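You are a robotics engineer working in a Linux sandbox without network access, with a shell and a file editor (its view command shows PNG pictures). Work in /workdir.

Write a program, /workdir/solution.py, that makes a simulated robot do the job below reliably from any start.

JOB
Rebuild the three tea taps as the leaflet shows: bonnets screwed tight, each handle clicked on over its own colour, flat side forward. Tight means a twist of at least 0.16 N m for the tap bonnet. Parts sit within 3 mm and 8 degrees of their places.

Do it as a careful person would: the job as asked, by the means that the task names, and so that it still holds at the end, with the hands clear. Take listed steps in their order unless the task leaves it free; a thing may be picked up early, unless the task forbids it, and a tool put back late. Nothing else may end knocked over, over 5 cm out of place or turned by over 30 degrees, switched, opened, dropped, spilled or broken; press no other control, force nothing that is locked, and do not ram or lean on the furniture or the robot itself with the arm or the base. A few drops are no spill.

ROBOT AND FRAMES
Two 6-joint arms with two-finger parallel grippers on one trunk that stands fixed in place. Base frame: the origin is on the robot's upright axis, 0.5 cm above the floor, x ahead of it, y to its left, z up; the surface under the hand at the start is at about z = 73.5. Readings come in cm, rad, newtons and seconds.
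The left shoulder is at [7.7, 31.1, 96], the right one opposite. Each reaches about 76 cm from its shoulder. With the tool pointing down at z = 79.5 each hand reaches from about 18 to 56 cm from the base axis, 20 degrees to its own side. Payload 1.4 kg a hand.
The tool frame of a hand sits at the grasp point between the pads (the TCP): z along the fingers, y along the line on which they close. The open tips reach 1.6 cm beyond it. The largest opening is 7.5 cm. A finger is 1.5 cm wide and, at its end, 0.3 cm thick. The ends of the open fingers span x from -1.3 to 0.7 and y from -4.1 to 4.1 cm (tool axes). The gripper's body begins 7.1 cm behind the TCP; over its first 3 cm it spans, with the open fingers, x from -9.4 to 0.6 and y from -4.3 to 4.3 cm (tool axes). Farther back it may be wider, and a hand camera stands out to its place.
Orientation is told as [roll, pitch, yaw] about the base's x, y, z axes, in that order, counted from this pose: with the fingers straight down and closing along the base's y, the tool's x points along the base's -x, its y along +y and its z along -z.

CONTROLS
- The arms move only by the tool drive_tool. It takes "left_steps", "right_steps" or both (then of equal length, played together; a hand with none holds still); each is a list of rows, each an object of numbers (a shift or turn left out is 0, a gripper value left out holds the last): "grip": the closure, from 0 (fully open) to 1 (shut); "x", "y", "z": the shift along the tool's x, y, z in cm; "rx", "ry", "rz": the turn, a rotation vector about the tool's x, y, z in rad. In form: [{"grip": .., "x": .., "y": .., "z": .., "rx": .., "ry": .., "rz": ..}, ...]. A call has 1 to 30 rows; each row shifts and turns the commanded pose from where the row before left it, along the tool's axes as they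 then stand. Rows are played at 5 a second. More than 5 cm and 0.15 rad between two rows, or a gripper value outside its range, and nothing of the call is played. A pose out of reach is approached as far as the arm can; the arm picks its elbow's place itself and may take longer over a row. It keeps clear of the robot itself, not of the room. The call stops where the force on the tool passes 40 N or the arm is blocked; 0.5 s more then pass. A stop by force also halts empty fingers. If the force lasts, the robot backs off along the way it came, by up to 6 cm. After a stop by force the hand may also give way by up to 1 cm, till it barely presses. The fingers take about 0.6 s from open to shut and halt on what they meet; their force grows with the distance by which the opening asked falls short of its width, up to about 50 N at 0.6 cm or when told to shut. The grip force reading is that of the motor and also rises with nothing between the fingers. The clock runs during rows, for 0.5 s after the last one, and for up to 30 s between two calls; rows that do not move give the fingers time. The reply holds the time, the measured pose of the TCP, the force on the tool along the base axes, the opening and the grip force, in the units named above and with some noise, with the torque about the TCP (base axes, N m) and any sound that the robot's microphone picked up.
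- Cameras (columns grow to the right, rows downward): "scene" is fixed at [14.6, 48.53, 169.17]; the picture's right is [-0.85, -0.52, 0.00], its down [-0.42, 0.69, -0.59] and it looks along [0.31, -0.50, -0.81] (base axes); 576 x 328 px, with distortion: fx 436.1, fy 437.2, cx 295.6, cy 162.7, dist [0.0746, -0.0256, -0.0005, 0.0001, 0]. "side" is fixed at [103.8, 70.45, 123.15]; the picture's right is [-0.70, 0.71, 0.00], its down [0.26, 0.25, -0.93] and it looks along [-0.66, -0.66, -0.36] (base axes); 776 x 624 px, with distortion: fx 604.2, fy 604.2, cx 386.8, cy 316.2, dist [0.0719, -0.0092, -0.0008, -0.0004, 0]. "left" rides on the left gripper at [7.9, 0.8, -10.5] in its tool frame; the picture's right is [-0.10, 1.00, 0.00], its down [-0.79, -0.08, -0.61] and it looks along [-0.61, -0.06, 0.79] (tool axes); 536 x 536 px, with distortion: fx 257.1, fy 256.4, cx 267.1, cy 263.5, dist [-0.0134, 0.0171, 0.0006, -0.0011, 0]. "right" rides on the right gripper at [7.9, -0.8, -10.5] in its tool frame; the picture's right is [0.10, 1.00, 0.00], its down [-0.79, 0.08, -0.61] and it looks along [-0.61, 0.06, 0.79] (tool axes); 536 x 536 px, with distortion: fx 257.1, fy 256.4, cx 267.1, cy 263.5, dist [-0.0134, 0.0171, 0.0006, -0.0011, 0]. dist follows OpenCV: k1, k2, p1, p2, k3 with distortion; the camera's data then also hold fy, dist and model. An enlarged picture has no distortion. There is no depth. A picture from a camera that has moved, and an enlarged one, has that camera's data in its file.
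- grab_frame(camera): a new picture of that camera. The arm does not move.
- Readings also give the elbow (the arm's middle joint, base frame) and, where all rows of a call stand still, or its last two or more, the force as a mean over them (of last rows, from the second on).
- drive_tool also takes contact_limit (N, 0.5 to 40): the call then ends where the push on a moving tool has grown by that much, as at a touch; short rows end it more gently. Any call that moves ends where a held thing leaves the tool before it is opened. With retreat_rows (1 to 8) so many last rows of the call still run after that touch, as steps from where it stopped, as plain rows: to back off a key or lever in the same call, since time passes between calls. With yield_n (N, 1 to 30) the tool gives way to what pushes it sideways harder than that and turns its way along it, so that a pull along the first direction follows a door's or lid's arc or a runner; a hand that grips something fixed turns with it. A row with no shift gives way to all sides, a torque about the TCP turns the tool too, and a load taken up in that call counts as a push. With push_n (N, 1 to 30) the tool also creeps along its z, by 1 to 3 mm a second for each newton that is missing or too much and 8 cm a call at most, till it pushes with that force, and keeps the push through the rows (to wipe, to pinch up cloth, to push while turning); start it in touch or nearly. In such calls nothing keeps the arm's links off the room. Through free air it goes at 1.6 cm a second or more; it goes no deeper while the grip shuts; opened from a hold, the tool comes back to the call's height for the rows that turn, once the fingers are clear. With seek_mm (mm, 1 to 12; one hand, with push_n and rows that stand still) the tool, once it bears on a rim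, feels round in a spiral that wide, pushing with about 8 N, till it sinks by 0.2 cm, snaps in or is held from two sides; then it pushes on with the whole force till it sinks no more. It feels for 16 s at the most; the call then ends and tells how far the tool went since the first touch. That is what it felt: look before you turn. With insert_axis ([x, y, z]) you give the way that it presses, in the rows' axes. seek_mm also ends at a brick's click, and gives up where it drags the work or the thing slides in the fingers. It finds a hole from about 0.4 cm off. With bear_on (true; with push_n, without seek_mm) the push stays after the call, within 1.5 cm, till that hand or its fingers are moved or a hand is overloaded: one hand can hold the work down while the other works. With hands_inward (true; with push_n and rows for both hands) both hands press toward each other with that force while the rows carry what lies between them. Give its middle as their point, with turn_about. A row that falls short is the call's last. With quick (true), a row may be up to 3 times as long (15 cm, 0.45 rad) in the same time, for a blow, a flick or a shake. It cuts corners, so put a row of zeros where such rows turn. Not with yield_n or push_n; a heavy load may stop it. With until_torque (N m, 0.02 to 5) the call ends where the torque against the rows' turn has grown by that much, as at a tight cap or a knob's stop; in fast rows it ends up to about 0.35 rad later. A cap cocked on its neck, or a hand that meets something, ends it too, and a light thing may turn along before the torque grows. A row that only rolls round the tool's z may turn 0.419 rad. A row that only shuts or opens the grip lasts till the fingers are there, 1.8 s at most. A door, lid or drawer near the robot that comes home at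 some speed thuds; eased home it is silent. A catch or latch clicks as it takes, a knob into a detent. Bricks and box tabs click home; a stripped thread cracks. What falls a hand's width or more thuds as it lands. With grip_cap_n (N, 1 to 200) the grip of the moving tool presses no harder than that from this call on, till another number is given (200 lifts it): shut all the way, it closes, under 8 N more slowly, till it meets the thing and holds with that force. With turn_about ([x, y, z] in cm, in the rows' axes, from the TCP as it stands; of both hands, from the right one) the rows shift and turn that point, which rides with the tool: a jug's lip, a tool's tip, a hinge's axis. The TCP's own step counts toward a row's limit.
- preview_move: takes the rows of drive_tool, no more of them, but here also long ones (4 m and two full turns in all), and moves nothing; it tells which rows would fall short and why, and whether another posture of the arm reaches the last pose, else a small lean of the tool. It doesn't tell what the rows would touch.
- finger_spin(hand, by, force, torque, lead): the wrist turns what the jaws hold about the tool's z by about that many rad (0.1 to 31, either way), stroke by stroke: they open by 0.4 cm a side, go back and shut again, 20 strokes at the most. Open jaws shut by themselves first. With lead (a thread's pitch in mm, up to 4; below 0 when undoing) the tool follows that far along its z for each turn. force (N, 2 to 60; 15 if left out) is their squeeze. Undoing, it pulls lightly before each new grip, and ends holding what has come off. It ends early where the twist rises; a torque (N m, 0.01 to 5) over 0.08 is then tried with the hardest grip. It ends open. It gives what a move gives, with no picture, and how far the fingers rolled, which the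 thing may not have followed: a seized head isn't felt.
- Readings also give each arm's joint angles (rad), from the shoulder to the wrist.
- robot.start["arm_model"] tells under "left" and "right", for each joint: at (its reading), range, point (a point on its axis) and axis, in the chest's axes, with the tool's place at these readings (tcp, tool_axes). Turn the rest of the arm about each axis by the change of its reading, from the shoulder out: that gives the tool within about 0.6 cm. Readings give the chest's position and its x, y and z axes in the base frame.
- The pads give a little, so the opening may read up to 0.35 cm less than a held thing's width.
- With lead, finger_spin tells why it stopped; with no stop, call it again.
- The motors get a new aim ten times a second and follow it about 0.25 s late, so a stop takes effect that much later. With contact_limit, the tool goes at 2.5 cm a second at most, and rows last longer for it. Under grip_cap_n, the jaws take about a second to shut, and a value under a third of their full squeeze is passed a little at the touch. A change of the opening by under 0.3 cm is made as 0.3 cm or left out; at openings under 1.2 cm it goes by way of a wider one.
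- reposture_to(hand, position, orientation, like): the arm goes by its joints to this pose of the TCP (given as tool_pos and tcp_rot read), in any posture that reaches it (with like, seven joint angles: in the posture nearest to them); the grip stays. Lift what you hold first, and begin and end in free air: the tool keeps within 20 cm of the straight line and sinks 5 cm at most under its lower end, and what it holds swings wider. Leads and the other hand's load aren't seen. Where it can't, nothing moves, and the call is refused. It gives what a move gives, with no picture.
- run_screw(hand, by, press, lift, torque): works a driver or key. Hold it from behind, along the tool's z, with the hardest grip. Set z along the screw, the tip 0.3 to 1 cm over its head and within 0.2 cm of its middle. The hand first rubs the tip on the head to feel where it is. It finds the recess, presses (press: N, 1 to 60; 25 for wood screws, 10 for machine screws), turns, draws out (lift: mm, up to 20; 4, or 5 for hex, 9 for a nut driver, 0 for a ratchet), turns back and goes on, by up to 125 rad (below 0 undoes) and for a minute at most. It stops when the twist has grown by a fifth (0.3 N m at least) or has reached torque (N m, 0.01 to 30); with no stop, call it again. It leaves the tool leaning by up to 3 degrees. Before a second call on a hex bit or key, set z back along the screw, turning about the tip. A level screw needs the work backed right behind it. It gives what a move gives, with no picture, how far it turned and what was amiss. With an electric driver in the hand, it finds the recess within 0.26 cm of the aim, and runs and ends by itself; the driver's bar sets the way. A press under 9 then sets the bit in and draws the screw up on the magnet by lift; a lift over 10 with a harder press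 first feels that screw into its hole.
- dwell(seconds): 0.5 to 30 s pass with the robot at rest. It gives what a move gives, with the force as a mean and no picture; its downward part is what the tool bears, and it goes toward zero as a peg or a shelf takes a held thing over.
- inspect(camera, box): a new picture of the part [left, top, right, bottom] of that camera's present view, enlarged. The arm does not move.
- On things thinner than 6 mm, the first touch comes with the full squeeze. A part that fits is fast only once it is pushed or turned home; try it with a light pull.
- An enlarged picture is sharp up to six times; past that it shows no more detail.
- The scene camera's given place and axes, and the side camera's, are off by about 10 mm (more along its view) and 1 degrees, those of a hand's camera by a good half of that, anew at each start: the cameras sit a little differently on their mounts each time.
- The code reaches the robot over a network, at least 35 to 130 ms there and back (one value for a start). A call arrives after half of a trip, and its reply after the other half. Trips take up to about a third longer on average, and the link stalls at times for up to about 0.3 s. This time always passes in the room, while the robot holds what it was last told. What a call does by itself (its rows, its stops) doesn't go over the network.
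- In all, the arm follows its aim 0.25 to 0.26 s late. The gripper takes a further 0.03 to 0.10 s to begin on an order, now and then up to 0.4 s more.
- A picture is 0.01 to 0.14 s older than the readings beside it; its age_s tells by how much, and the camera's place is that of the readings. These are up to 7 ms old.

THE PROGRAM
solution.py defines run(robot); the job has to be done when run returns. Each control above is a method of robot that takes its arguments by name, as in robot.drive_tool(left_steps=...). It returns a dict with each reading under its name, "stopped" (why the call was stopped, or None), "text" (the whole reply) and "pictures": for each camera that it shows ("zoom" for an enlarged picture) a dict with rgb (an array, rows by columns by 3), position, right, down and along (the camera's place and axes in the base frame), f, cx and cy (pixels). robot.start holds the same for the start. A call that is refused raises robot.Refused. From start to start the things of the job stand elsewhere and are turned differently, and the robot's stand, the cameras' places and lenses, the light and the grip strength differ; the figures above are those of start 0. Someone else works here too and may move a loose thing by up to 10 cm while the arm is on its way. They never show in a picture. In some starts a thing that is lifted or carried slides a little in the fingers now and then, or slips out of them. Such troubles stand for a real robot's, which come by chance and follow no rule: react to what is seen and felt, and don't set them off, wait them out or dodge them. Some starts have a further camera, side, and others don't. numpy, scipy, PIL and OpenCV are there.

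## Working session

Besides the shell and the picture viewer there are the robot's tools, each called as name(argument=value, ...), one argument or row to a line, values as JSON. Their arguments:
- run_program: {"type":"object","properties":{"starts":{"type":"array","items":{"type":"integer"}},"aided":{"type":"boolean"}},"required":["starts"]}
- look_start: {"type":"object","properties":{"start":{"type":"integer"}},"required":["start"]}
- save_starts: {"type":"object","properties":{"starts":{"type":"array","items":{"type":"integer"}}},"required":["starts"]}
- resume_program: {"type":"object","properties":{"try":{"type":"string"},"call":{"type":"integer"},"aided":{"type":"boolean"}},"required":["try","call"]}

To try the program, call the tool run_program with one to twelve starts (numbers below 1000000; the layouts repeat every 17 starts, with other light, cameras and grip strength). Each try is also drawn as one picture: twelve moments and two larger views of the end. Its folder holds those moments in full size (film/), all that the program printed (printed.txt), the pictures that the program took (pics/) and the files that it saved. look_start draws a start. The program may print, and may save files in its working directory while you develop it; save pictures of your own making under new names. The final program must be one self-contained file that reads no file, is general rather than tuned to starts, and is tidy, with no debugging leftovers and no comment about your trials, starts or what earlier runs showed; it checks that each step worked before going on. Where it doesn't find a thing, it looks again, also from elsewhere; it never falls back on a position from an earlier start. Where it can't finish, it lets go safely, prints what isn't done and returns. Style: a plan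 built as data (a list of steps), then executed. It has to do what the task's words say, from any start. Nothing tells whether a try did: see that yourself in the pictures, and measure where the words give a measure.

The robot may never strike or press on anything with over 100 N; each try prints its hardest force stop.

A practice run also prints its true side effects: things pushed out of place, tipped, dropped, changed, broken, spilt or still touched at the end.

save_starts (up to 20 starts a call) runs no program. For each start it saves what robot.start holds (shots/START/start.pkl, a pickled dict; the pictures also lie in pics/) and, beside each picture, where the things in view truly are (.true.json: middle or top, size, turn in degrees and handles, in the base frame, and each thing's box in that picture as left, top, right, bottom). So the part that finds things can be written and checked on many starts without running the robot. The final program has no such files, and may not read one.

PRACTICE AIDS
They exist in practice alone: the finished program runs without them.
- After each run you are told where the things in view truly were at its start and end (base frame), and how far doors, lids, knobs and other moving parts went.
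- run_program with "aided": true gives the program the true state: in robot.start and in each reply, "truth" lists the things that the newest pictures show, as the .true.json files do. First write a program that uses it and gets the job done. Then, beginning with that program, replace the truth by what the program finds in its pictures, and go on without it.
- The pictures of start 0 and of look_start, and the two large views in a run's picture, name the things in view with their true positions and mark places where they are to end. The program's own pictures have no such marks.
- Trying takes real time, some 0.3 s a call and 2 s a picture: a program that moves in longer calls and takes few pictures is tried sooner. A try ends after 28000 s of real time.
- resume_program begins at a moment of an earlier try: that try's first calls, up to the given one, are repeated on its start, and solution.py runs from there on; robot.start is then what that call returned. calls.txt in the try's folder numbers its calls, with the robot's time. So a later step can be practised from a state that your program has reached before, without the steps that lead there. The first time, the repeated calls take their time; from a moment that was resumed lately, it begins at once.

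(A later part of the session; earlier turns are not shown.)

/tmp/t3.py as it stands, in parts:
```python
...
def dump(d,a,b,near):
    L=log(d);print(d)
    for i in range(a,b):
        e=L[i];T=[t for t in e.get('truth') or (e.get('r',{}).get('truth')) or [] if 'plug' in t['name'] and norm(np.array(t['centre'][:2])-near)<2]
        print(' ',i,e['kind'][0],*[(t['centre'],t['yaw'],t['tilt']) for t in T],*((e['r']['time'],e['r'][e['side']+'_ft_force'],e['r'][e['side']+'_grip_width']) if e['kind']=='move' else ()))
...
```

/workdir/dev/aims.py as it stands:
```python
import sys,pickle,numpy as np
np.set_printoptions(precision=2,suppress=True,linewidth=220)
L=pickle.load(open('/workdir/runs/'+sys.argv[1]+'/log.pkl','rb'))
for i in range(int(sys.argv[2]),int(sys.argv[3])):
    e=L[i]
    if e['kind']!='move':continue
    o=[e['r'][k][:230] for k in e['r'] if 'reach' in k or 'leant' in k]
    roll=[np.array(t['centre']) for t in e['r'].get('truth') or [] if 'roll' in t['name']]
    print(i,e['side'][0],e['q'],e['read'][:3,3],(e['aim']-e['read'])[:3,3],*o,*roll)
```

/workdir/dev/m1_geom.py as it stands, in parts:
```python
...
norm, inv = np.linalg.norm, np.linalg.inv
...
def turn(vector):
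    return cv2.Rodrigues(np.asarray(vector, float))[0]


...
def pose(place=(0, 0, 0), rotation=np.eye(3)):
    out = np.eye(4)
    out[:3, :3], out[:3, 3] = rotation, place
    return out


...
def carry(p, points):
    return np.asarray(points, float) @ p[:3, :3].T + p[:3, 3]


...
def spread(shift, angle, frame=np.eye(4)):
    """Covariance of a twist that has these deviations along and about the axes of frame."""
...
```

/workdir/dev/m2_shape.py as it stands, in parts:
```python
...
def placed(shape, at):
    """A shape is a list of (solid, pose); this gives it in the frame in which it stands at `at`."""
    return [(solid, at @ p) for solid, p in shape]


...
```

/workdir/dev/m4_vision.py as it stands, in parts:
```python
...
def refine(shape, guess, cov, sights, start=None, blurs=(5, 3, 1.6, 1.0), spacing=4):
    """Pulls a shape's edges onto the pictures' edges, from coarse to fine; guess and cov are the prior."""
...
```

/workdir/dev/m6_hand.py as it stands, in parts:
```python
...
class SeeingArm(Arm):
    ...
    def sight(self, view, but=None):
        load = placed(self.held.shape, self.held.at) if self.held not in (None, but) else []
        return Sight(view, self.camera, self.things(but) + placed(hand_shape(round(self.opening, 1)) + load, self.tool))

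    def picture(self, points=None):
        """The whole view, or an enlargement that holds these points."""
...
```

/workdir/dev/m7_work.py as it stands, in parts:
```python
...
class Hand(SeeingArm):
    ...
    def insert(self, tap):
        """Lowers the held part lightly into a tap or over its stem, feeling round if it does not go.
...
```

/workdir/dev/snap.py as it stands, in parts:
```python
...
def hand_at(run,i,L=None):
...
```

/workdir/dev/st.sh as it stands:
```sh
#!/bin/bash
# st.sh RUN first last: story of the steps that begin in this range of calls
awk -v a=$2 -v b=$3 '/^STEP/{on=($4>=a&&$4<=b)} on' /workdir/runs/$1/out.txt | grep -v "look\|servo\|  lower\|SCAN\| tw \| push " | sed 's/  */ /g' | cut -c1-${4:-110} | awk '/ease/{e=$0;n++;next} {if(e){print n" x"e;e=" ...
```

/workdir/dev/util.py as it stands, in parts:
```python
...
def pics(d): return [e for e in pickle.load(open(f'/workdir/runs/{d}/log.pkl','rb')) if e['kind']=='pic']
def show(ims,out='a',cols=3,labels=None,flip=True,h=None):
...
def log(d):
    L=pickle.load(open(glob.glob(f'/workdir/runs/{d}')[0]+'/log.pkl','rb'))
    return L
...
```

```bash
cd /workdir && cat dev/rel.py dev/devlog.py; cat dev/util.py | head -80; ls runs | tail -60; df -h . | tail -1
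```

```text
"""rel.py GLOB: believed and true place of the spring at each release -> tmp/rel.pkl"""
import sys;sys.path.insert(0,'/workdir/dev')
from v import *
import pickle
R=[]
for d in sorted(glob.glob('/workdir/runs/'+sys.argv[1])):
    try:L=log(d.split('/')[-1])
    except: continue
    def tr(e,n,spot):
        T=[t for t in (e.get('truth') or e.get('r',{}).get('truth') or []) if n in t['name'] and norm((spot-t['centre'])*(1,1,.5))<3.5]
        return T[0] if T else None
    prev=None;pw=0;pics=[]
    for i,e in enumerate(L):
        if e['kind']=='pic': pics.append((i,e))
        if e['kind']!='move': continue
        w=e['r'][e['side']+'_grip_width']
        if prev is not None and prev['side']==e['side'] and 1.35<pw<1.56 and w>1.58:
            tool=prev['read']@prev['skew'];pad=carry(tool,(-.1,0,1.25))
            a,b,c=tr(prev,'stem',pad),tr(prev,'spring',pad),tr(prev,'plug',pad)
            held=lambda p:[at for n,on,at,_ in p['parts'] if on==e['side'] and n=='spring']
            if a and b and c and held(pics[-1][1]):
                x,y=tr(e,'stem',pad),tr(e,'spring',pad);p=pics[-1][1];St=p['places']['stand']
                ty=round(carry(inv(St),pad)[1]/9.5)*9.5;ax=carry(St,(0,ty,10.31));Ry=turn(np.array([0,0,1.])*np.arctan2(-tool[0,1],tool[1,1]))
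                hist=[]
                for j,q in pics[::-1]:
                    if not held(q): break
                    if q['zoom']: hist.append((j,held(q)[0]))
                hist=hist[::-1]
                true=np.r_[(np.array(b['centre'])-c['centre'])[:2],b['centre'][2]-a['centre'][2]+.33]@Ry
                R.append(dict(run=d.split('/')[-1],i=i,side=e['side'],ty=ty,tilt=np.degrees(np.arccos(-tool[2,2])),true=true,bel=[(carry(tool@at,(0,0,1))-ax)@Ry for j,at in hist],lean=[np.degrees((tool@at)[:3,2]@Ry)[:2] for j,at in hist],idx=[j for j,_ in hist],st=a['tilt'],sp=b['tilt'],fl=not(x and y and x['tilt']<12)))
        prev,pw=e,w
pickle.dump(R,open('/workdir/tmp/rel.pkl','wb'))
np.set_printoptions(precision=2,suppress=True,linewidth=200)
E=np.array([r['true']-r['bel'][-1] for r in R]);E0=np.array([r['true']-r['bel'][0] for r in R]);B=np.array([r['bel'][-1] for r in R]);t=np.array([r['tilt'] for r in R]);st=np.array([r['st'] for r in R])
print(len(R),'err',E.mean(0),E.std(0),'first',E0.mean(0),E0.std(0),'bel',B.mean(0),B.std(0))
for a in range(20,60,5):
    m=(t>a)&(t<=a+5)
    if m.any():print(a,m.sum(),'bad',(st[m]>1).sum(),E[m].mean(0),E[m].std(0),B[m].std(0))
for r in R:
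    if r['st']>1: print(r['run'][1:3],r['run'][9:],r['i'],int(r['tilt']),'st',r['st'],'sp',r['sp'],'FL'*r['fl'],'true',r['true'],'bel',r['bel'][-1],'first',r['bel'][0],'lean',r['lean'][-1].round(1),r['lean'][0].round(1))
import pickle as _pk, time as _tm
np.set_printoptions(precision=2, suppress=True, linewidth=200)
LOG = []
BUDGET = 2800
SNAPS = {}
RESUME = None
def say(*a):
    open('out.txt', 'a').write(' '.join('%.2f' % x if isinstance(x, (float, np.floating)) else str(x) for x in a) + '\n')
class Budget(BaseException): pass
def note_move(arm, reply):
    if not hasattr(arm, 'aim'): return
    if len(LOG) > BUDGET: raise Budget()
    r = {a: b for a, b in reply.items() if a not in ('pictures', 'text')}
    LOG.append(dict(kind='move', side=arm.side, aim=arm.aim, read=arm.posture, skew=arm.skew, q=arm.angles, sag=arm.sag, r=r))
    if r.get('heard') or r['stopped']: say('   !!', len(LOG) - 1, r['time'], r['stopped'], r.get('heard'))
def _pack(reply):
    p = dict(list(reply['pictures'].values())[0]); p['rgb'] = cv2.imencode('.jpg', np.asarray(p['rgb']), [cv2.IMWRITE_JPEG_QUALITY, 95, cv2.IMWRITE_JPEG_SAMPLING_FACTOR, cv2.IMWRITE_JPEG_SAMPLING_FACTOR_444])[1]
    return p
def note_pic(arm, reply, **k):
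    LOG.append(dict(kind='pic', side=arm.side, pic=_pack(reply), read=arm.posture, skew=arm.skew, w=arm.opening, truth=reply.get('truth'), **k))
def save_log():
    _pk.dump(LOG, open('log.pkl', 'wb')); _pk.dump(SNAPS, open('snaps.pkl', 'wb'))
    say('END calls', len(LOG), 'cpu', _tm.process_time())
def note_fit(what, fit):
    next(e for e in LOG[::-1] if e['kind'] == 'pic')['fits'].append((what, fit.pose, fit.support))
def true_near(part, at):
    T = [t for t in next(e for e in LOG[::-1] if e['kind'] == 'pic')['truth'] or [] if part.name in t['name']]
    if not T: return ''
    c = carry(at, part.middle); t = min(T, key=lambda t: norm(c - t['centre']))
    return 'TRUE %s tilt %s yaw %s d %s' % (t['centre'], t['tilt'], t['yaw'], (c - t['centre']).round(1))
def note_step(job, step, attempt):
    say('STEP', PLAN.index(step), 'call', len(LOG), *step, 'attempt', attempt)
    SNAPS[len(LOG)] = _pk.dumps((PLAN.index(step), [dict(vars(p)) for p in job.parts], [{k: v for k, v in vars(h).items() if k not in ('robot', 'parts', 'wide', 'chain')} for h in job.hands],
        {k: ({c: {**p, 'rgb': np.shape(p['rgb'])} for c, p in v.items()} if k == 'pictures' else v) for k, v in job.robot.start.items()}))
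def dev_skip(job, step):
    global RESUME
    if not RESUME: return False
    if PLAN.index(step) < RESUME[0]: return True
    for p, d in zip(job.parts, RESUME[1]): vars(p).update(d)
    for h, d in zip(job.hands, RESUME[2]): vars(h).update(d)
    RESUME = None
def dev_scene(job):
    for h in job.hands: h.park(); h.stand_at(16, 54, 100, 65, 0)
    for cam in ('scene', 'side'):
        if cam not in job.robot.start['pictures']: continue
        v = View(job.robot.start['pictures'][cam])
        for y in (-30, 0, 30):
            px = v.project(carry(inv(v.stated), [(x, y + d, 74) for x in (30, 72) for d in (-17, 17)]))
            r = job.robot.inspect(camera=cam, box=[int(e) for e in (*np.maximum(px.min(0), 0), *np.minimum(px.max(0), v.size))])
            LOG.append(dict(kind='scene', cam=cam, y=y, pic=_pack(r), truth=r.get('truth'), places=dict(job.hands[0].places), parts=[(p.name, p.on, p.at, p.colour) for p in job.parts]))
    say('SCENE', len(LOG) - 1)
    for h in job.hands: h.stand_at(30, 33, 97, 0, 20)
def dev_lost(job, part):
    if not getattr(part, 'noted', 0):
        part.noted = 1; say('LOST', part.name, part.at[:3, 3]); dev_scene(job)
        for h in job.hands:
            for spot in ((38, 26, 96, 0, 10), (36, 6, 96, -10, 10)):
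                h.stand_at(*spot, 0); h.look('stand')
            h.park()
    return False
import pickle,numpy as np,cv2,glob,sys,os
sys.path.insert(0,'/workdir')
from PIL import Image
np.set_printoptions(precision=3,suppress=True,linewidth=200)
def pics(d): return [e for e in pickle.load(open(f'/workdir/runs/{d}/log.pkl','rb')) if e['kind']=='pic']
def show(ims,out='a',cols=3,labels=None,flip=True,h=None):
    L=[]
    for k,i in enumerate(ims):
        i=np.ascontiguousarray(i[::-1,::-1] if flip else i).copy()
        if h: i=cv2.resize(i,(int(i.shape[1]*h/i.shape[0]),h),interpolation=cv2.INTER_AREA if h<i.shape[0] else cv2.INTER_CUBIC)
        if labels is not None:
            cv2.putText(i,str(labels[k]),(4,16),0,.5,(0,0,0),3);cv2.putText(i,str(labels[k]),(4,16),0,.5,(255,255,0),1)
        L.append(i)
    W=max(i.shape[1] for i in L);H=max(i.shape[0] for i in L);cols=min(cols,len(L));M=np.zeros((H*((len(L)+cols-1)//cols),W*cols,3),np.uint8)
    for k,i in enumerate(L): M[k//cols*H:k//cols*H+i.shape[0],k%cols*W:k%cols*W+i.shape[1]]=i
    Image.fromarray(M).save(f'/workdir/tmp/{out}.png')
def overlay(view,shape,at,cam,others=(),col=(0,255,0),k=1,im=None,spacing=4):
    from m4_vision import Trace,Sight
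    if im is None: im=cv2.resize(view.rgb,None,fx=k,fy=k,interpolation=cv2.INTER_CUBIC)
    t=Trace(shape,at,Sight(view,cam,others),spacing)
    for p in t.pixels: cv2.circle(im,tuple((((p+.5)*k-.5)*16).astype(int).tolist()),10,col,-1,cv2.LINE_AA,4)
    return im
def undist(p):
    K=np.array([[p['f'],0,p['cx']-.3],[0,p.get('fy',p['f']),p['cy']-.3],[0,0,1]]);K2=K.copy();K2[1,1]=p['f']
    return {**p,'rgb':cv2.undistort(p['rgb'],K,np.array(p['dist'],float),None,K2)}
def plot(series,out='a',W=1400,H=170):
    ims=[]
    for S in series:
        im=np.full((H,W,3),255,np.uint8);lo=min(np.min(s) for s in S);hi=max(np.max(s) for s in S)+1e-9
        Y=lambda s:H-8-(np.array(s)-lo)/(hi-lo)*(H-16)
        cv2.line(im,(0,int(Y(0))),(W,int(Y(0))),(200,200,200));cv2.line(im,(0,H-1),(W,H-1),(0,0,0))
        for s,c in zip(S,[(0,0,255),(255,0,0),(0,160,0),(0,0,0)]):
            p=np.c_[np.linspace(50,W-5,len(s)),Y(s)].astype(np.int32);cv2.polylines(im,[p],False,c,1,cv2.LINE_AA)
            for q in p: cv2.circle(im,tuple(q.tolist()),2,c,-1)
        cv2.putText(im,'%.3g'%hi,(0,14),0,.4,(0,0,0));cv2.putText(im,'%.3g'%lo,(0,H-6),0,.4,(0,0,0));ims.append(im)
    Image.fromarray(np.vstack(ims)).save(f'/workdir/tmp/{out}.png')
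def log(d):
    L=pickle.load(open(glob.glob(f'/workdir/runs/{d}')[0]+'/log.pkl','rb'))
    return L
def rgb(e):
    r=e['pic']['rgb'];return r if r.ndim==3 else cv2.imdecode(r,1)
def view(e):
    from m4_vision import View
    return View({**e['pic'],'rgb':rgb(e)})
def scatter(sets,out='a',S=400,cols=3):
    ims=[]
    for pts,lim in sets:
        im=np.full((S,S,3),255,np.uint8);cv2.line(im,(0,S//2),(S,S//2),(180,)*3);cv2.line(im,(S//2,0),(S//2,S),(180,)*3);cv2.line(im,(0,S),(S,0),(220,)*3);cv2.rectangle(im,(0,0),(S-1,S-1),(0,0,0))
        for P,c in zip(pts,[(0,0,255),(255,0,0),(0,160,0),(0,0,0)]):
            for x,y in P: cv2.circle(im,(int(S/2+x/lim*S/2),int(S/2-y/lim*S/2)),2,c,-1)
        cv2.putText(im,'+-%g'%lim,(3,14),0,.4,(0,0,0));ims.append(im)
    show(ims,out,cols,flip=False)
022_start114
022_start115
022_start116
023_start117
023_start118
023_start119
023_start120
023_start121
023_start122
023_start123
023_start124
023_start125
023_start126
023_start127
023_start128
024_start120
024_start122
024_start125
024_start129
024_start130
024_start131
025_start120
026_start200
026_start201
026_start202
026_start203
026_start204
026_start205
026_start206
026_start207
026_start208
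026_start209
026_start210
026_start211
027_start200
027_start205
027_start206
027_start207
027_start208
027_start211
028_start0
028_start1
029_start200
029_start205
029_start206
029_start207
029_start208
029_start211
030_start300
030_start301
030_start302
030_start303
030_start304
030_start305
030_start306
030_start307
030_start308
030_start309
030_start310
030_start311
/dev/vda        252G   17G   65G  21% /
```

```bash
cd /workdir && cat > dev/rel2.py <<'EOF'
"""rel2.py GLOB: how the pad moved during each spring release"""
import sys;sys.path.insert(0,'/workdir/dev')
from v import *
import pickle
R=[];PADP=(-.1,0,1.25)
for d in sorted(sum([glob.glob('/workdir/runs/'+g) for g in sys.argv[1:]],[])):
    try:L=log(d.split('/')[-1])
    except: continue
    def tr(e,n,spot):
        T=[t for t in (e.get('truth') or e.get('r',{}).get('truth') or []) if n in t['name'] and norm((spot-t['centre'])*(1,1,.5))<3.5]
        return T[0] if T else None
    moves=[];pics=[]
    for i,e in enumerate(L):
        if e['kind']=='pic': pics.append((i,e))
        if e['kind']!='move': continue
        w=e['r'][e['side']+'_grip_width']
        if moves and pics:
          prev=moves[-1];pw=prev['r'][prev['side']+'_grip_width']
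          if prev['side']==e['side'] and 1.35<pw<1.56 and w>1.58 and any(on==e['side'] and n=='spring' for n,on,at,_ in pics[-1][1]['parts']):
            P=lambda m:carry(m['read']@m['skew'],PADP)
            tool=prev['read']@prev['skew'];pad=P(prev);Ry=turn(np.array([0,0,1.])*np.arctan2(-tool[0,1],tool[1,1]))
            pe=pics[-1][1]
            a,b,c=tr(pe,'stem',pad),tr(pe,'spring',pad),tr(pe,'plug',pad)
            if a and b and c:
                x,y=tr(e,'stem',pad),tr(e,'spring',pad)
                R.append(dict(run=d.split('/')[-1],i=i,tilt=np.degrees(np.arccos(-tool[2,2])),jump=(P(e)-pad)@Ry,up=(P(moves[-2])-pad)@Ry,
                  lead=(carry(prev['aim']@prev['skew'],PADP)-pad)@Ry,true=np.r_[(np.array(b['centre'])-c['centre'])[:2],b['centre'][2]-a['centre'][2]+.33]@Ry,
                  st=a['tilt'],sp=b['tilt'],fl=not(x and y and x['tilt']<12),w=pw,f=np.array(prev['r'][e['side']+'_ft_force'])@Ry,size=b.get('size')))
        moves.append(e)
pickle.dump(R,open('/workdir/tmp/rel2.pkl','wb'))
np.set_printoptions(precision=2,suppress=True,linewidth=220)
J=np.array([r['jump'] for r in R]);print(len(R),'jump',J.mean(0),J.std(0),np.percentile(norm(J,axis=1),[50,90,97,100]))
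T=np.array([r['true'] for r in R]);print('true',T.mean(0),T.std(0),np.unique(T[:,2].round(1),return_counts=True))
for r in R:
    if r['fl'] or norm(r['jump'])>0.12 or r['up'][2]<0.12: print(r['run'][1:3],r['run'][9:],r['i'],int(r['tilt']),'st',r['st'],'sp',r['sp'],'FL' if r['fl'] else '--','true',r['true'],'jump',r['jump'],'up %.2f'%r['up'][2],'lead',r['lead'])
EOF
OMP_NUM_THREADS=1 python3 dev/rel2.py '027_*' '029_*' '030_*' | cut -c1-170 | head -100
```

```text
134 jump [-0.01 -0.   -0.06] [0.07 0.04 0.09] [0.06 0.18 0.34 0.63]
true [0.02 0.   0.07] [0.16 0.08 0.13] (array([-0.1,  0. ,  0.1,  0.2,  0.3,  0.4,  0.5,  0.9]), array([26, 63, 33,  5,  3,  2,  1,  1]))
27 200 569 39 st 12 sp 4 -- true [-1.07  0.17  0.33] jump [-0.06 -0.01 -0.11] up 0.16 lead [-0.3  -0.3  -0.91]
27 200 751 56 st 5 sp 7 -- true [-0.97 -0.26  0.53] jump [-0.14 -0.03 -0.31] up 0.14 lead [-1.26 -0.14 -2.71]
27 205 587 33 st 9 sp 10 -- true [-0.43  0.11  0.23] jump [-0.12 -0.02 -0.04] up 0.46 lead [-0.24  0.18 -0.28]
27 206 500 28 st 0 sp 4 -- true [ 0.14 -0.03  0.13] jump [0.15 0.   0.06] up -0.04 lead [ 0.08  0.08 -0.46]
27 207 410 19 st 1 sp 1 -- true [0.   0.   0.13] jump [ 0.02  0.05 -0.03] up 0.07 lead [-0.13  0.28  0.44]
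29 200 433 27 st 0 sp 0 -- true [-0.08 -0.06  0.03] jump [-0.08 -0.01 -0.27] up 0.47 lead [-0.31  0.15 -0.92]
29 205 483 25 st 0 sp 1 -- true [-0.08 -0.06 -0.07] jump [-0.06 -0.01 -0.2 ] up 0.57 lead [-0.08 -0.26 -0.41]
29 205 592 26 st 0 sp 1 -- true [ 0.06 -0.08  0.13] jump [ 0.01  0.   -0.08] up -0.04 lead [-0.05  0.13  0.08]
29 205 710 34 st 0 sp 3 -- true [-0.08 -0.06  0.13] jump [-0.06 -0.   -0.14] up 0.09 lead [-0.31 -0.07 -0.84]
29 205 1082 22 st 0 sp 6 -- true [-0.04 -0.09  0.33] jump [-0.01 -0.   -0.06] up 0.06 lead [ 0.    0.14 -0.8 ]
29 205 1170 50 st 3 sp 3 FL true [ 0.08 -0.05  0.23] jump [-0.05 -0.05 -0.21] up 0.29 lead [-0.26  0.05 -1.01]
29 206 548 27 st 0 sp 2 -- true [0.08 0.05 0.23] jump [-0.06 -0.    0.  ] up 0.03 lead [-0.23 -0.09 -0.4 ]
29 206 668 26 st 1 sp 5 -- true [ 0.14 -0.03  0.13] jump [-0.01 -0.   -0.04] up 0.09 lead [ 0.01 -0.15 -0.91]
29 206 787 20 st 0 sp 1 -- true [ 0.05 -0.08  0.03] jump [-0.02 -0.   -0.04] up -0.07 lead [ 0.09 -0.01  0.61]
29 206 919 21 st 0 sp 0 -- true [-0.08 -0.05  0.03] jump [-0.05 -0.03 -0.11] up 0.36 lead [ 0.02 -0.1   0.53]
29 206 974 27 st 0 sp 1 -- true [0.   0.   0.03] jump [-0.2   0.   -0.19] up 0.22 lead [-0.35 -0.08 -0.62]
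29 206 1075 36 st 1 sp 1 -- true [0.21 0.06 0.03] jump [-0.03 -0.   -0.12] up 0.04 lead [-0.25 -0.13 -0.9 ]
29 206 1148 24 st 0 sp 0 -- true [ 0.09 -0.05 -0.07] jump [ 0.01 -0.1  -0.13] up 0.13 lead [-0.16  0.15 -0.86]
29 206 1293 17 st 0 sp 2 -- true [0.   0.   0.03] jump [-0.27  0.   -0.37] up 0.23 lead [-0.1  0.2 -0.8]
29 206 1345 21 st 0 sp 1 -- true [ 0.22 -0.    0.03] jump [0.05 0.   0.  ] up -0.04 lead [ 0.25  0.08 -0.37]
29 206 1749 18 st 2 sp 2 FL true [0.12 0.07 0.13] jump [ 0.02 -0.   -0.01] up 0.34 lead [ 0.06  0.23 -0.57]
29 207 401 18 st 0 sp 1 -- true [0.   0.   0.13] jump [-0.01  0.   -0.13] up 0.20 lead [-0.17 -0.11 -0.61]
29 207 471 19 st 0 sp 1 -- true [0.05 0.13 0.03] jump [-0.09 -0.   -0.1 ] up 0.22 lead [-0.11 -0.26 -0.55]
29 207 595 23 st 0 sp 1 -- true [0.09 0.04 0.13] jump [-0.04  0.   -0.15] up 0.22 lead [-0.14  0.1  -0.74]
29 207 786 28 st 1 sp 0 -- true [ 0.26 -0.1   0.33] jump [ 0.02 -0.    0.02] up 0.00 lead [-0.33 -0.02 -0.67]
29 207 878 18 st 3 sp 2 FL true [ 0.22 -0.01  0.43] jump [-0.07 -0.   -0.07] up 0.18 lead [-0.26  0.06 -0.42]
29 207 960 32 st 0 sp 0 -- true [0.22 0.03 0.03] jump [-0.13 -0.   -0.05] up 0.05 lead [-0.35 -0.3  -0.46]
29 207 1011 22 st 0 sp 1 -- true [ 0.06 -0.08 -0.07] jump [ 0.   -0.   -0.17] up 0.41 lead [-0.16 -0.   -0.6 ]
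29 207 1222 28 st 0 sp 1 -- true [0.   0.   0.03] jump [-0.14 -0.   -0.34] up 0.09 lead [-0.24 -0.26 -0.88]
29 207 1490 21 st 1 sp 1 -- true [0.03 0.14 0.03] jump [-0.   -0.01 -0.01] up 0.06 lead [-0.03 -0.37 -0.21]
29 207 1535 21 st 1 sp 1 -- true [0.   0.   0.13] jump [ 0.06  0.01 -0.12] up 0.02 lead [ 0.04 -0.03 -0.14]
29 207 1803 22 st 0 sp 1 -- true [-0.08  0.06  0.03] jump [ 0.12 -0.    0.05] up 0.07 lead [ 0.18 -0.3  -0.28]
29 207 1895 22 st 0 sp 1 -- true [ 0.    0.   -0.07] jump [-0.02  0.01 -0.05] up -0.02 lead [ 0.14 -0.22  0.61]
29 207 1941 22 st 0 sp 0 -- true [-0.16  0.12 -0.07] jump [-0.05  0.01 -0.12] up 0.11 lead [ 0.16 -0.08  0.36]
29 207 2003 23 st 0 sp 2 -- true [0.14 0.02 0.13] jump [ 0.02 -0.   -0.09] up 0.09 lead [ 0.21 -0.   -0.4 ]
29 207 2058 21 st 4 sp 2 FL true [ 0.3  -0.11  0.93] jump [-0.  0. -0.] up -0.04 lead [0.16 0.   0.57]
29 208 727 13 st 2 sp 1 -- true [0.05 0.13 0.03] jump [-0.01  0.   -0.14] up 0.44 lead [-0.12 -0.14 -0.72]
29 208 773 13 st 2 sp 1 FL true [0.   0.   0.23] jump [ 0.   -0.    0.01] up 0.25 lead [-0.09  0.05 -0.79]
29 211 628 29 st 0 sp 2 -- true [0.07 0.07 0.03] jump [-0.   -0.    0.01] up 0.10 lead [ 0.21 -0.28 -0.26]
29 211 688 33 st 0 sp 0 -- true [0.14 0.14 0.03] jump [ 0.04  0.03 -0.01] up 0.04 lead [ 0.13 -0.18 -0.83]
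29 211 851 29 st 0 sp 1 -- true [0.07 0.07 0.03] jump [-0.01  0.04 -0.  ] up 0.04 lead [ 0.16 -0.07 -0.78]
29 211 1081 39 st 0 sp 1 -- true [ 0.14  0.14 -0.07] jump [-0.01  0.01 -0.12] up 0.28 lead [ 0.12 -0.44 -1.17]
29 211 1579 27 st 1 sp 1 -- true [ 0.14  0.02 -0.07] jump [-0.11  0.03 -0.03] up 0.11 lead [-0.32  0.17 -0.12]
29 211 1627 25 st 1 sp 1 -- true [-0.06 -0.08  0.13] jump [ 0.01 -0.03 -0.07] up -0.00 lead [-0.15  0.25 -0.45]
30 300 491 37 st 0 sp 0 -- true [ 0.14 -0.03  0.13] jump [-0.01 -0.   -0.03] up -0.02 lead [-0.05 -0.21 -0.63]
30 301 584 41 st 0 sp 1 -- true [0.08 0.06 0.13] jump [0.03 0.01 0.02] up 0.09 lead [ 0.08  0.   -0.58]
30 302 554 50 st 0 sp 3 -- true [-0.08  0.07  0.13] jump [ 0.01 -0.   -0.01] up -0.01 lead [ 0.05 -0.15 -1.  ]
30 302 604 38 st 1 sp 2 -- true [-0.13 -0.15  0.03] jump [ 0.02  0.21 -0.02] up 0.38 lead [-0.18 -0.26 -1.03]
30 302 668 37 st 0 sp 1 -- true [0.   0.   0.03] jump [-0.22 -0.02 -0.28] up 0.10 lead [-0.12 -0.05 -0.51]
30 304 405 37 st 0 sp 1 FL true [-0.07  0.07  0.03] jump [ 0.41 -0.32 -0.35] up 0.05 lead [ 0.18 -0.28 -0.53]
30 304 638 44 st 0 sp 2 -- true [-0.07 -0.21  0.03] jump [-0.05 -0.01 -0.18] up 0.22 lead [ 0.15  0.07 -0.43]
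30 305 504 28 st 0 sp 1 -- true [0.08 0.06 0.03] jump [-0.07  0.   -0.11] up 0.38 lead [-0.19 -0.36 -0.58]
30 306 432 43 st 0 sp 1 -- true [0.06 0.08 0.13] jump [-0.11 -0.03 -0.27] up -0.00 lead [-0.06 -0.2   0.06]
30 306 475 32 st 0 sp 0 -- true [-0.07 -0.07  0.43] jump [-0.01  0.   -0.  ] up 0.02 lead [-0.18 -0.05 -0.67]
30 307 531 47 st 0 sp 1 -- true [ 0.08 -0.05  0.03] jump [-0.1  -0.01 -0.12] up 0.16 lead [-0.03  0.   -0.45]
30 307 647 27 st 0 sp 0 -- true [0.08 0.06 0.03] jump [-0.  0.  0.] up -0.01 lead [ 0.3  -0.02 -0.13]
30 308 452 32 st 0 sp 1 -- true [ 0.14 -0.01  0.13] jump [-0.12 -0.   -0.18] up 0.05 lead [-0.08 -0.02 -0.96]
30 308 510 27 st 0 sp 0 -- true [-0.05  0.08  0.03] jump [0.11 0.   0.06] up 0.21 lead [ 0.31  0.08 -0.56]
30 309 553 32 st 0 sp 0 -- true [-0.09 -0.04  0.03] jump [-0.08  0.   -0.24] up 0.12 lead [-0.41  0.18 -0.91]
30 310 551 28 st 0 sp 1 -- true [-0.08 -0.06  0.03] jump [ 0.   -0.06 -0.03] up 0.06 lead [-0.11  0.27 -0.48]
30 311 436 42 st 0 sp 1 -- true [0.07 0.07 0.03] jump [-0.04 -0.   -0.16] up 0.14 lead [-0.2  -0.19 -1.22]
30 311 498 32 st 0 sp 0 -- true [ 0.07 -0.07  0.03] jump [-0.01 -0.    0.02] up 0.07 lead [-0.09 -0.15 -0.7 ]
30 311 575 33 st 0 sp 0 -- true [0.   0.   0.03] jump [-0.04 -0.   -0.1 ] up 0.02 lead [-0.34 -0.06 -1.01]
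```

```bash
cd /workdir && OMP_NUM_THREADS=1 python3 dev/rel2.py '01[6-9]_*' '02*' '030_*' | head -2; python3 - <<'EOF'
import pickle,numpy as np
R=pickle.load(open('/workdir/tmp/rel2.pkl','rb'))
for lo,hi in ((-1,0.05),(0.05,0.15),(0.15,0.25),(0.25,0.35),(0.35,0.55),(0.55,3)):
    for s in (0,1,2):
        m=[r for r in R if lo<r['true'][2]<=hi and min(r['st'],2)==s]
        print(lo,hi,'st',s,len(m),sum(r['fl'] for r in m),'jump %.2f'%np.mean([np.linalg.norm(r['jump']) for r in m] or [0]),end=' | ')
    print()
EOF
bash dev/st.sh 030_start304 380 410 150 | tail -32; python3 dev/aims.py 030_start304 390 406 | cut -c1-200
```

```text
363 jump [-0.01 -0.   -0.04] [0.07 0.04 0.14] [0.06 0.19 0.3  1.91]
true [-0.    0.    0.25] [0.16 0.09 0.63] (array([-0.1,  0. ,  0.1,  0.2,  0.3,  0.4,  0.5,  0.6,  0.7,  0.8,  0.9,  1. ,  1.1,  1.2,  2.1,  3.9,  4. ,  4.1,  4.2]), array([ 51, 129,  72,  38,  24,   9,   9,   3,   4,   5,   5,   1,   2,   2,   1,   1,   3,   2,   2]))
-1 0.05 st 0 140 3 jump 0.10 | -1 0.05 st 1 26 0 jump 0.09 | -1 0.05 st 2 14 2 jump 0.25 | 
0.05 0.15 st 0 54 1 jump 0.09 | 0.05 0.15 st 1 13 0 jump 0.08 | 0.05 0.15 st 2 5 1 jump 0.04 | 
0.15 0.25 st 0 27 1 jump 0.07 | 0.15 0.25 st 1 2 0 jump 0.03 | 0.15 0.25 st 2 9 4 jump 0.10 | 
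0.25 0.35 st 0 16 1 jump 0.06 | 0.25 0.35 st 1 6 1 jump 0.09 | 0.25 0.35 st 2 2 1 jump 0.15 | 
0.35 0.55 st 0 8 0 jump 0.03 | 0.35 0.55 st 1 1 0 jump 0.02 | 0.35 0.55 st 2 9 2 jump 0.09 | 
0.55 3 st 0 6 1 jump 0.02 | 0.55 3 st 1 1 1 jump 0.04 | 0.55 3 st 2 16 3 jump 0.11 | 
 examine 477 stem right 0.61 46 moved [ 0.02 -0.07 0.04] [-0.41 -0.02 0.29] alt 0 TRUE [53.7, -14.3, 76.5] tilt 91 yaw -179.0 d [ 0.2 -0. -0.2]
 LAY 1.81 99 0
 examine 491 stem stand 0.74 188 moved [-0.23 -0.11 0.05] [ 0.83 0.69 -1.2 ] alt 0 TRUE [32.2, -15.6, 73.9] tilt 99 yaw 34.0 d [-0.4 -0.5 -0.3]
 EASIEST right 4 63 0 1.29
 examine 496 stem stand 0.64 204 moved [ 0.6 0.59 -0.06] [-0.43 -0.31 0.45] alt 0 TRUE [32.2, -15.6, 73.9] tilt 99 yaw 34.0 d [0.2 0.1 0.3]
 closed 501 0.69 [0.11 0.03 0.18]
 examine 505 stem right 0.60 154 moved [ 0.05 0.06 -0.09] [ 0.68 -0.25 0.03] alt 0 TRUE [50.7, -10.8, 89.1] tilt 2 yaw 99.0 d [ 0.5 0.1 -0.9]
 examine 515 stem right 0.72 153 moved [-0.02 -0.01 0. ] [-0.05 -0.17 0.01] alt 0 TRUE [50.8, -10.0, 85.5] tilt 0 yaw 105.0 d [ 0.4 0.1 -0.9]
 LOWERED -0.03 0 9.30
 examine 524 stem right 0.84 48 moved [ 0.01 0.02 -0. ] [-0.08 0.02 0. ] alt 0 TRUE [50.9, -10.0, 84.3] tilt 1 yaw 105.0 d [ 0.3 0.1 -1.1]
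 examine 528 stem right 0.67 153 moved [ 0.01 0.01 -0. ] [ 0.05 0.1 -0.01] alt 0 TRUE [50.7, -10.1, 85.4] tilt 0 yaw 105.0 d [ 0.5 0.1 -0.9]
 LOWERED -0.15 0 8.93
 examine 536 stem right 0.35 61 moved [-0.49 -0.31 0.16] [-12.88 17.07 -0.82] alt 4 TRUE [50.9, -10.1, 83.8] tilt 0 yaw 105.0 d [-0.1 -0.2 -0.8]
 examine 542 stem stand 0.85 83 moved [-0.02 -0.05 0.02] [-0.03 0.15 0. ] alt 0 TRUE [50.9, -10.1, 83.8] tilt 0 yaw 105.0 d [ 0.4 0.1 -0.8]
 NOW [-0.02 -0.1 9.02] 0 39
 SEARCH spring [-0. -9.45 9.31]
 examine 545 spring stand 0.06 129 moved [-0.02 0.05 -0.09] [-0.82 -1.16 -0.02] alt 0 TRUE [54.3, -10.9, 74.4] tilt 90 yaw 179.0 d [-3.4 0.9 9. ]
 examine 586 spring stand 0.38 118 moved [ 0.15 0.32 -0.16] [ 1.78 -0.46 -4.32] alt 0 TRUE [54.3, -10.9, 74.4] tilt 90 yaw 179.0 d [-0.6 0.8 -0.1]
 EASIEST left 8 43 20 0.74
 examine 592 spring drain board 0.50 289 moved [-0.06 -0.01 0.03] [-0.12 0.09 0.21] alt 0 TRUE [56.2, 21.7, 75.4] tilt 0 yaw -117.0 d [ 0.3 0.1 -0.3]
 closed 597 1.45 [0.09 0.03 0.11]
 examine 601 spring left 0.54 257 moved [ 0.03 -0.04 0.02] [-1. -0.09 -0.21] alt 0 TRUE [50.3, -10.5, 90.2] tilt 1 yaw -156.0 d [0.4 0.3 0. ]
 examine 614 spring left 0.52 257 moved [ 0. -0. -0.] [-0.16 -0.07 -0.16] alt 0 TRUE [50.7, -10.1, 87.5] tilt 1 yaw -156.0 d [0.3 0. 0.1]
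 LOWERED -0.03 0 10.08
 examine 631 spring left 0.40 232 moved [-0.01 0.03 -0.02] [2.04 1.22 0.03] alt 0 TRUE [50.8, -10.1, 84.3] tilt 1 yaw -156.0 d [ 0.2 0.1 -0. ]
1 x ease [-0.05 -0.07 -0.07] 0.12
 examine 635 spring left 0.43 204 moved [ 0.01 -0. 0. ] [ 0.27 -0.28 0.04] alt 0 TRUE [50.7, -10.1, 83.5] tilt 2 yaw -156.0 d [ 0.3 0.1 -0.1]
 SWAY 636 [ 0.13 -0.09 -0.01] 0.80 TRUE [50.8, -10.1, 83.8] tilt 0 yaw 107.0 d [ 0.3 0. -0. ]
 examine 641 spring stand 0.39 237 moved [-0.01 0. 0.07] [-0.08 0. 1.83] alt 0 TRUE [50.8, -10.1, 83.5] tilt 0 yaw -156.0 d [0.2 0.1 0.1]
 NOW [-0.09 -0.03 9.33] 0 -68
 examine 642 stem stand 0.73 80 moved [ 0.05 0.02 -0.05] [0.59 0.87 0. ] alt 0 TRUE [50.8, -10.1, 83.8] tilt 0 yaw 107.0 d [0.3 0. 0. ]
 NOW [ 0. -0.06 8.97] 0 39
390 l [ 0.7   0.91  1.    0.56  1.46 -0.06] [50.51 -9.31 88.21] [-0.14 -0.37 -0.81]
391 l [ 0.7   0.91  1.    0.56  1.46 -0.06] [50.49 -9.32 88.04] [-0.05 -0.41 -0.69]
392 l [ 0.7   0.91  1.02  0.54  1.46 -0.06] [50.44 -9.28 87.56] [-0.11 -0.31 -0.59]
393 l [ 0.7   0.92  1.02  0.54  1.46 -0.06] [50.39 -9.24 87.09] [ 0.12 -0.5  -0.35]
394 l [ 0.7   0.92  1.05  0.51  1.46 -0.06] [50.35 -9.21 86.42] [-0.02 -0.37 -0.32]
395 l [ 0.7   0.93  1.05  0.51  1.46 -0.06] [50.33 -9.18 85.95] [ 0.18 -0.55 -0.35]
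396 l [ 0.7   0.93  1.06  0.48  1.46 -0.06] [50.54 -9.35 85.95] [-0.21 -0.24 -0.73]
397 l [ 0.7   0.93  1.07  0.47  1.46 -0.06] [50.51 -9.33 85.73] [-0.14 -0.28 -0.79]
400 l [ 0.7   0.95  1.03  0.51  1.47 -0.06] [50.34 -9.26 85.05] [-0.1  -0.45 -0.22]
401 l [ 0.7   0.96  1.02  0.51  1.48 -0.06] [50.48 -9.33 85.  ] [-0.07 -0.33 -0.52]
405 l [ 0.71  0.97  1.02  0.5   1.47 -0.06] [50.54 -9.84 84.64] [-0.13  0.17 -0.16]Traceback (most recent call last):
  File "/workdir/dev/rel2.py", line 35, in <module>
    if r['fl'] or norm(r['jump'])>0.12 or r['up'][2]<0.12: print(r['run'][1:3],r['run'][9:],r['i'],int(r['tilt']),'st',r['st'],'sp',r['sp'],'FL' if r['fl'] else '--','true',r['true'],'jump',r['jump'],'up %.2f'%r['up'][2],'lead',r['lead'])
                                                           ~~~~~^^^^^^^^^^^^^^^^^^^^^^^^^^^^^^^^^^^^^^^^^^^^^^^^^^^^^^^^^^^^^^^^^^^^^^^^^^^^^^^^^^^^^^^^^^^^^^^^^^^^^^^^^^^^^^^^^^^^^^^^^^^^^^^^^^^^^^^^^^^^^^^^^^^^^^^^^^^^^^^^^^^^^^^^^^^^^^
BrokenPipeError: [Errno 32] Broken pipe
```

```bash
cd /workdir && python3 - <<'EOF'
import pickle,numpy as np
np.set_printoptions(precision=2,suppress=True,linewidth=220)
R=pickle.load(open('/workdir/tmp/rel2.pkl','rb'))
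for r in R:
    if r['fl'] and r['st']<2: print(r['run'],r['i'],int(r['tilt']),'st',r['st'],'sp',r['sp'],'true',r['true'],'jump',r['jump'],'up %.2f'%r['up'][2],'lead',r['lead'],r['w'],r['f'])
EOF
grep -h "examine .* \(left\|right\) " runs/030_*/out.txt | awk '{n=$3; for(i=1;i<=NF;i++) if($i=="alt") a=$(i+1); c[n" "(a>0)]++} END{for(k in c) print k,c[k]}' | sort; grep "examine .* \(left\|right\) " runs/030_*/out.txt | grep -v "alt 0" | sed 's/runs.030_start//; s/.out.txt: *examine//; s/  */ /g' | cut -c1-170 | head -60
```

```text
016_start104 402 37 st 0 sp 1 true [-0.14  0.15  0.93] jump [ 0.01 -0.    0.01] up -0.01 lead [0.06 0.11 0.02] 1.47 [-0.85  0.03  0.2 ]
016_start106 468 22 st 1 sp 0 true [0.31 0.03 1.23] jump [0.04 0.   0.01] up -0.03 lead [ 0.15 -0.15 -0.01] 1.46 [-2.15 -0.11 -0.3 ]
017_start103 506 41 st 0 sp 1 true [0.13 0.15 4.03] jump [ 0.06  0.01 -0.02] up 0.07 lead [ 0.09 -0.09  0.24] 1.48 [-0.51 -0.88 -0.4 ]
019_start103 189 46 st 0 sp 2 true [0.   0.   0.13] jump [ 0. -0.  0.] up -0.01 lead [0.09 0.34 1.02] 1.48 [ 0.92  0.38 -0.3 ]
019_start103 556 33 st 0 sp 3 true [ 0.06 -0.08  0.23] jump [-0.   -0.    0.01] up 0.00 lead [0.18 0.2  0.  ] 1.44 [-0.01  0.5   0.  ]
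019_start104 690 31 st 0 sp 1 true [ 0.21  0.06 -0.07] jump [-0.   -0.   -0.16] up 0.01 lead [ 0.11 -0.26 -0.89] 1.5 [-2.74 -1.46 -0.6 ]
019_start104 890 35 st 0 sp 2 true [-0.11  0.17  0.33] jump [-0.01  0.   -0.  ] up -0.00 lead [-0.36 -0.41 -0.56] 1.47 [-0.03  0.22  0.2 ]
019_start108 813 35 st 1 sp 3 true [-0.22 -0.04  0.33] jump [-0.01  0.   -0.02] up -0.09 lead [0.03 0.13 0.37] 1.47 [ 2.54  0.31 -0.2 ]
020_start109 543 28 st 0 sp 0 true [0.22 0.03 0.03] jump [-0.25 -0.   -0.54] up 0.14 lead [-0.43  0.16 -1.73] 1.46 [-1.   -0.32  3.2 ]
030_start304 405 37 st 0 sp 1 true [-0.07  0.07  0.03] jump [ 0.41 -0.32 -0.35] up 0.05 lead [ 0.18 -0.28 -0.53] 1.45 [-0.12 -0.99  1.5 ]
bonnet 0 102
handle 0 176
handle 1 1
plug 0 112
plug 1 6
spring 0 142
spring 1 1
stem 0 256
stem 1 11
301 309 stem left 0.61 42 moved [-0.03 0.06 0.02] [ 7.09 4.21 -0.04] alt 3 TRUE [50.7, -12.2, 85.3] tilt 0 yaw -130.0 d [ 0.2 -0. -0.2]
301 332 stem left 0.55 38 moved [-0.03 0.05 0.02] [ 6.97 4.01 -0.05] alt 3 TRUE [50.7, -12.2, 85.3] tilt 0 yaw -131.0 d [ 0.3 0. -0.2]
302 271 stem left 0.57 55 moved [-0.09 0.12 0.13] [14.95 13.55 -0.01] alt 4 TRUE [51.7, -14.0, 84.8] tilt 0 yaw -103.0 d [-0.1 0.1 0.3]
302 278 stem left 0.58 187 moved [ 0.13 -0.17 -0.06] [-15.05 -13.39 -0.35] alt 2 TRUE [51.8, -14.0, 86.3] tilt 20 yaw -105.0 d [ 0.1 -0.2 0.4]
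302 292 stem left 0.55 43 moved [-0.08 0.09 0.06] [ 9.15 7.76 -0.05] alt 3 TRUE [51.7, -13.9, 85.0] tilt 1 yaw -102.0 d [-0. -0.1 0.3]
302 311 stem left 0.53 58 moved [-0.08 0.13 0.12] [14.64 13.25 -0.02] alt 4 TRUE [51.7, -13.9, 84.9] tilt 1 yaw -103.0 d [-0.1 -0. 0.3]
302 321 stem left 0.62 182 moved [ 0.12 -0.15 -0.06] [-14.51 -13.06 -0.1 ] alt 2 TRUE [52.1, -14.2, 86.5] tilt 20 yaw -105.0 d [-0. -0.2 0.5]
302 360 stem left 0.57 40 moved [-0.06 0.09 0.03] [ 7.33 6.54 -0.05] alt 3 TRUE [51.7, -13.9, 84.9] tilt 0 yaw -103.0 d [ 0. -0.1 0.2]
302 378 stem left 0.55 55 moved [-0.09 0.13 0.13] [14.77 13.46 0.05] alt 4 TRUE [51.7, -13.9, 84.9] tilt 0 yaw -103.0 d [-0.1 -0. 0.2]
302 383 stem left 0.60 188 moved [ 0.13 -0.17 -0.06] [-14.78 -13.14 -0.17] alt 2 TRUE [51.7, -13.9, 86.4] tilt 20 yaw -105.0 d [ 0.1 -0.3 0.4]
302 601 spring left 0.38 216 moved [-0.03 -0.04 -0.21] [ 1.49 0.49 -0.16] alt 5 TRUE [51.8, -4.5, 84.6] tilt 2 yaw -121.0 d [ 0. -0.1 -0.1]
304 536 stem right 0.35 61 moved [-0.49 -0.31 0.16] [-12.88 17.07 -0.82] alt 4 TRUE [50.9, -10.1, 83.8] tilt 0 yaw 105.0 d [-0.1 -0.2 -0.8]
307 48 plug right 0.70 74 moved [-0.32 -0.18 0.09] [-16.81 27.48 1.36] alt 4 TRUE [49.7, -17.9, 84.5] tilt 0 yaw -135.0 d [ 0.2 -0.3 -1. ]
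307 63 plug right 0.43 247 moved [0.32 0.17 0.12] [ 16.27 -28.33 -1.3 ] alt 1 TRUE [49.8, -17.8, 85.7] tilt 33 yaw -134.0 d [ 1.3 0.1 -1.8]
307 94 plug right 0.69 77 moved [-0.3 -0.17 0.09] [-16.37 27.91 1.31] alt 4 TRUE [49.6, -18.0, 84.5] tilt 0 yaw -135.0 d [ 0.3 -0.3 -0.9]
307 105 plug right 0.43 247 moved [0.32 0.17 0.12] [ 15.79 -28.66 -1.33] alt 1 TRUE [50.0, -17.7, 85.6] tilt 33 yaw -134.0 d [ 1.3 0. -1.8]
310 44 plug left 0.52 83 moved [-0.24 0.29 0.11] [28.07 25.05 -1. ] alt 4 TRUE [52.0, -5.0, 83.7] tilt 0 yaw -109.0 d [-0.6 -0.9 1. ]
310 62 plug left 0.49 236 moved [ 0.22 -0.24 0.11] [-23.1 -20.83 0.94] alt 1 TRUE [52.2, -5.1, 84.7] tilt 31 yaw -113.0 d [-1. -0.8 2.1]
310 1163 handle left 0.51 215 moved [ 0.12 -0.27 0.13] [7.8 4.27 0.92] alt 3 TRUE [51.0, 4.5, 88.6] tilt 1 yaw -65.0 d [-0.1 -1.2 1.1]
```

```bash
cd /workdir && cat dev/v.py; cat > tmp/p1.py <<'EOF'
import sys;sys.path.insert(0,'/workdir/dev')
from snap import *
ims=[]
for run in ('030_start307','030_start310','030_start303'):
    L=util.log(run)
    idx=[i for i,e in enumerate(L) if e['kind']=='pic' and e['zoom'] and any(n=='plug' and on==e['side'] for n,on,_,_ in e['parts'])][:3]
    for i in idx[1:]:
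        job,h,e=hand_at(run,i,L);p=h.held;v=h.picture();s=h.sight(v,p)
        out=[]
        for sy in (0.75,0.8,0.85,0.9,0.95,1):
          out.append([])
          for sx in (1,1.05,1.1):
            at=p.at;c=pose(carry(at,p.middle))
            sh=placed(p.shape,inv(at)@c@np.diag([sx,sy,1,1])@inv(c)@at)
            f=refine(sh,h.tool@at,spread(.08,.03),[s]);out[-1].append(f.support)
        print(run,i,h.opening,f.count,np.round(out,2).tolist())
        ims.append(v.rgb)
util.show(ims,'a',3,h=450)
EOF
OMP_NUM_THREADS=1 python3 tmp/p1.py
```

```text
"""v.py run idx... [-h H] [-c cols] [-n]: pictures of a log with their fits"""
import sys;sys.path.insert(0,'/workdir/dev')
from util import *
from m4_vision import *
def mkparts(e):
    P=[]
    for n,on,at,c in e['parts']:
        p=Part(n,on,at);p.colour=c;P.append(p)
    return P
def draw(e,plain=False):
    v=view(e);im=v.rgb.copy();tool=e['read']@e['skew'];cam=tool@e['mount'];P=mkparts(e)
    H=placed(hand_shape(round(e['w'],1)),tool)
    for what,at,sup in ([] if plain else e['fits']):
        sh=P[what].shape if isinstance(what,int) else FIXTURE_SHAPES[what]+[s for p in P if p.on==what for s in placed(p.shape,p.at)]
        overlay(v,sh,at,cam,H,im=im,spacing=7)
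    if not plain: overlay(v,hand_shape(e['w']),tool,cam,col=(255,255,0),im=im,spacing=9)
    return im
if __name__=='__main__':
    a=sys.argv[1:];o={}
    for k in('-h','-c'):
        if k in a: i=a.index(k);o[k]=int(a[i+1]);del a[i:i+2]
    plain='-n' in a;a=[x for x in a if x!='-n']
    ims=[];lab=[]
    for x in a:
        if '_' in x: L=log(x);continue
        i=int(x)
        while L[i]['kind']!='pic': i+=1
        ims.append(draw(L[i],plain));lab.append(i)
    show(ims,cols=o.get('-c',4),labels=lab,h=o.get('-h',360))
030_start307 41 1.99 233 [[0.24, 0.22, 0.16], [0.25, 0.21, 0.2], [0.28, 0.26, 0.27], [0.39, 0.34, 0.31], [0.54, 0.44, 0.33], [0.41, 0.51, 0.52]]
030_start307 48 1.99 150 [[0.21, 0.22, 0.23], [0.24, 0.24, 0.24], [0.32, 0.31, 0.31], [0.39, 0.38, 0.4], [0.46, 0.47, 0.47], [0.41, 0.41, 0.41]]
030_start310 34 1.96 231 [[0.21, 0.17, 0.14], [0.21, 0.18, 0.19], [0.29, 0.26, 0.24], [0.39, 0.32, 0.27], [0.49, 0.47, 0.31], [0.32, 0.41, 0.5]]
030_start310 44 1.96 158 [[0.2, 0.2, 0.19], [0.22, 0.22, 0.22], [0.29, 0.31, 0.32], [0.39, 0.37, 0.38], [0.44, 0.44, 0.43], [0.36, 0.36, 0.35]]
030_start303 32 2.08 233 [[0.19, 0.15, 0.15], [0.27, 0.22, 0.21], [0.23, 0.23, 0.21], [0.32, 0.29, 0.26], [0.55, 0.38, 0.34], [0.42, 0.55, 0.38]]
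030_start303 40 2.08 155 [[0.23, 0.23, 0.18], [0.23, 0.22, 0.22], [0.24, 0.23, 0.25], [0.33, 0.33, 0.33], [0.46, 0.46, 0.45], [0.42, 0.41, 0.43]]
```

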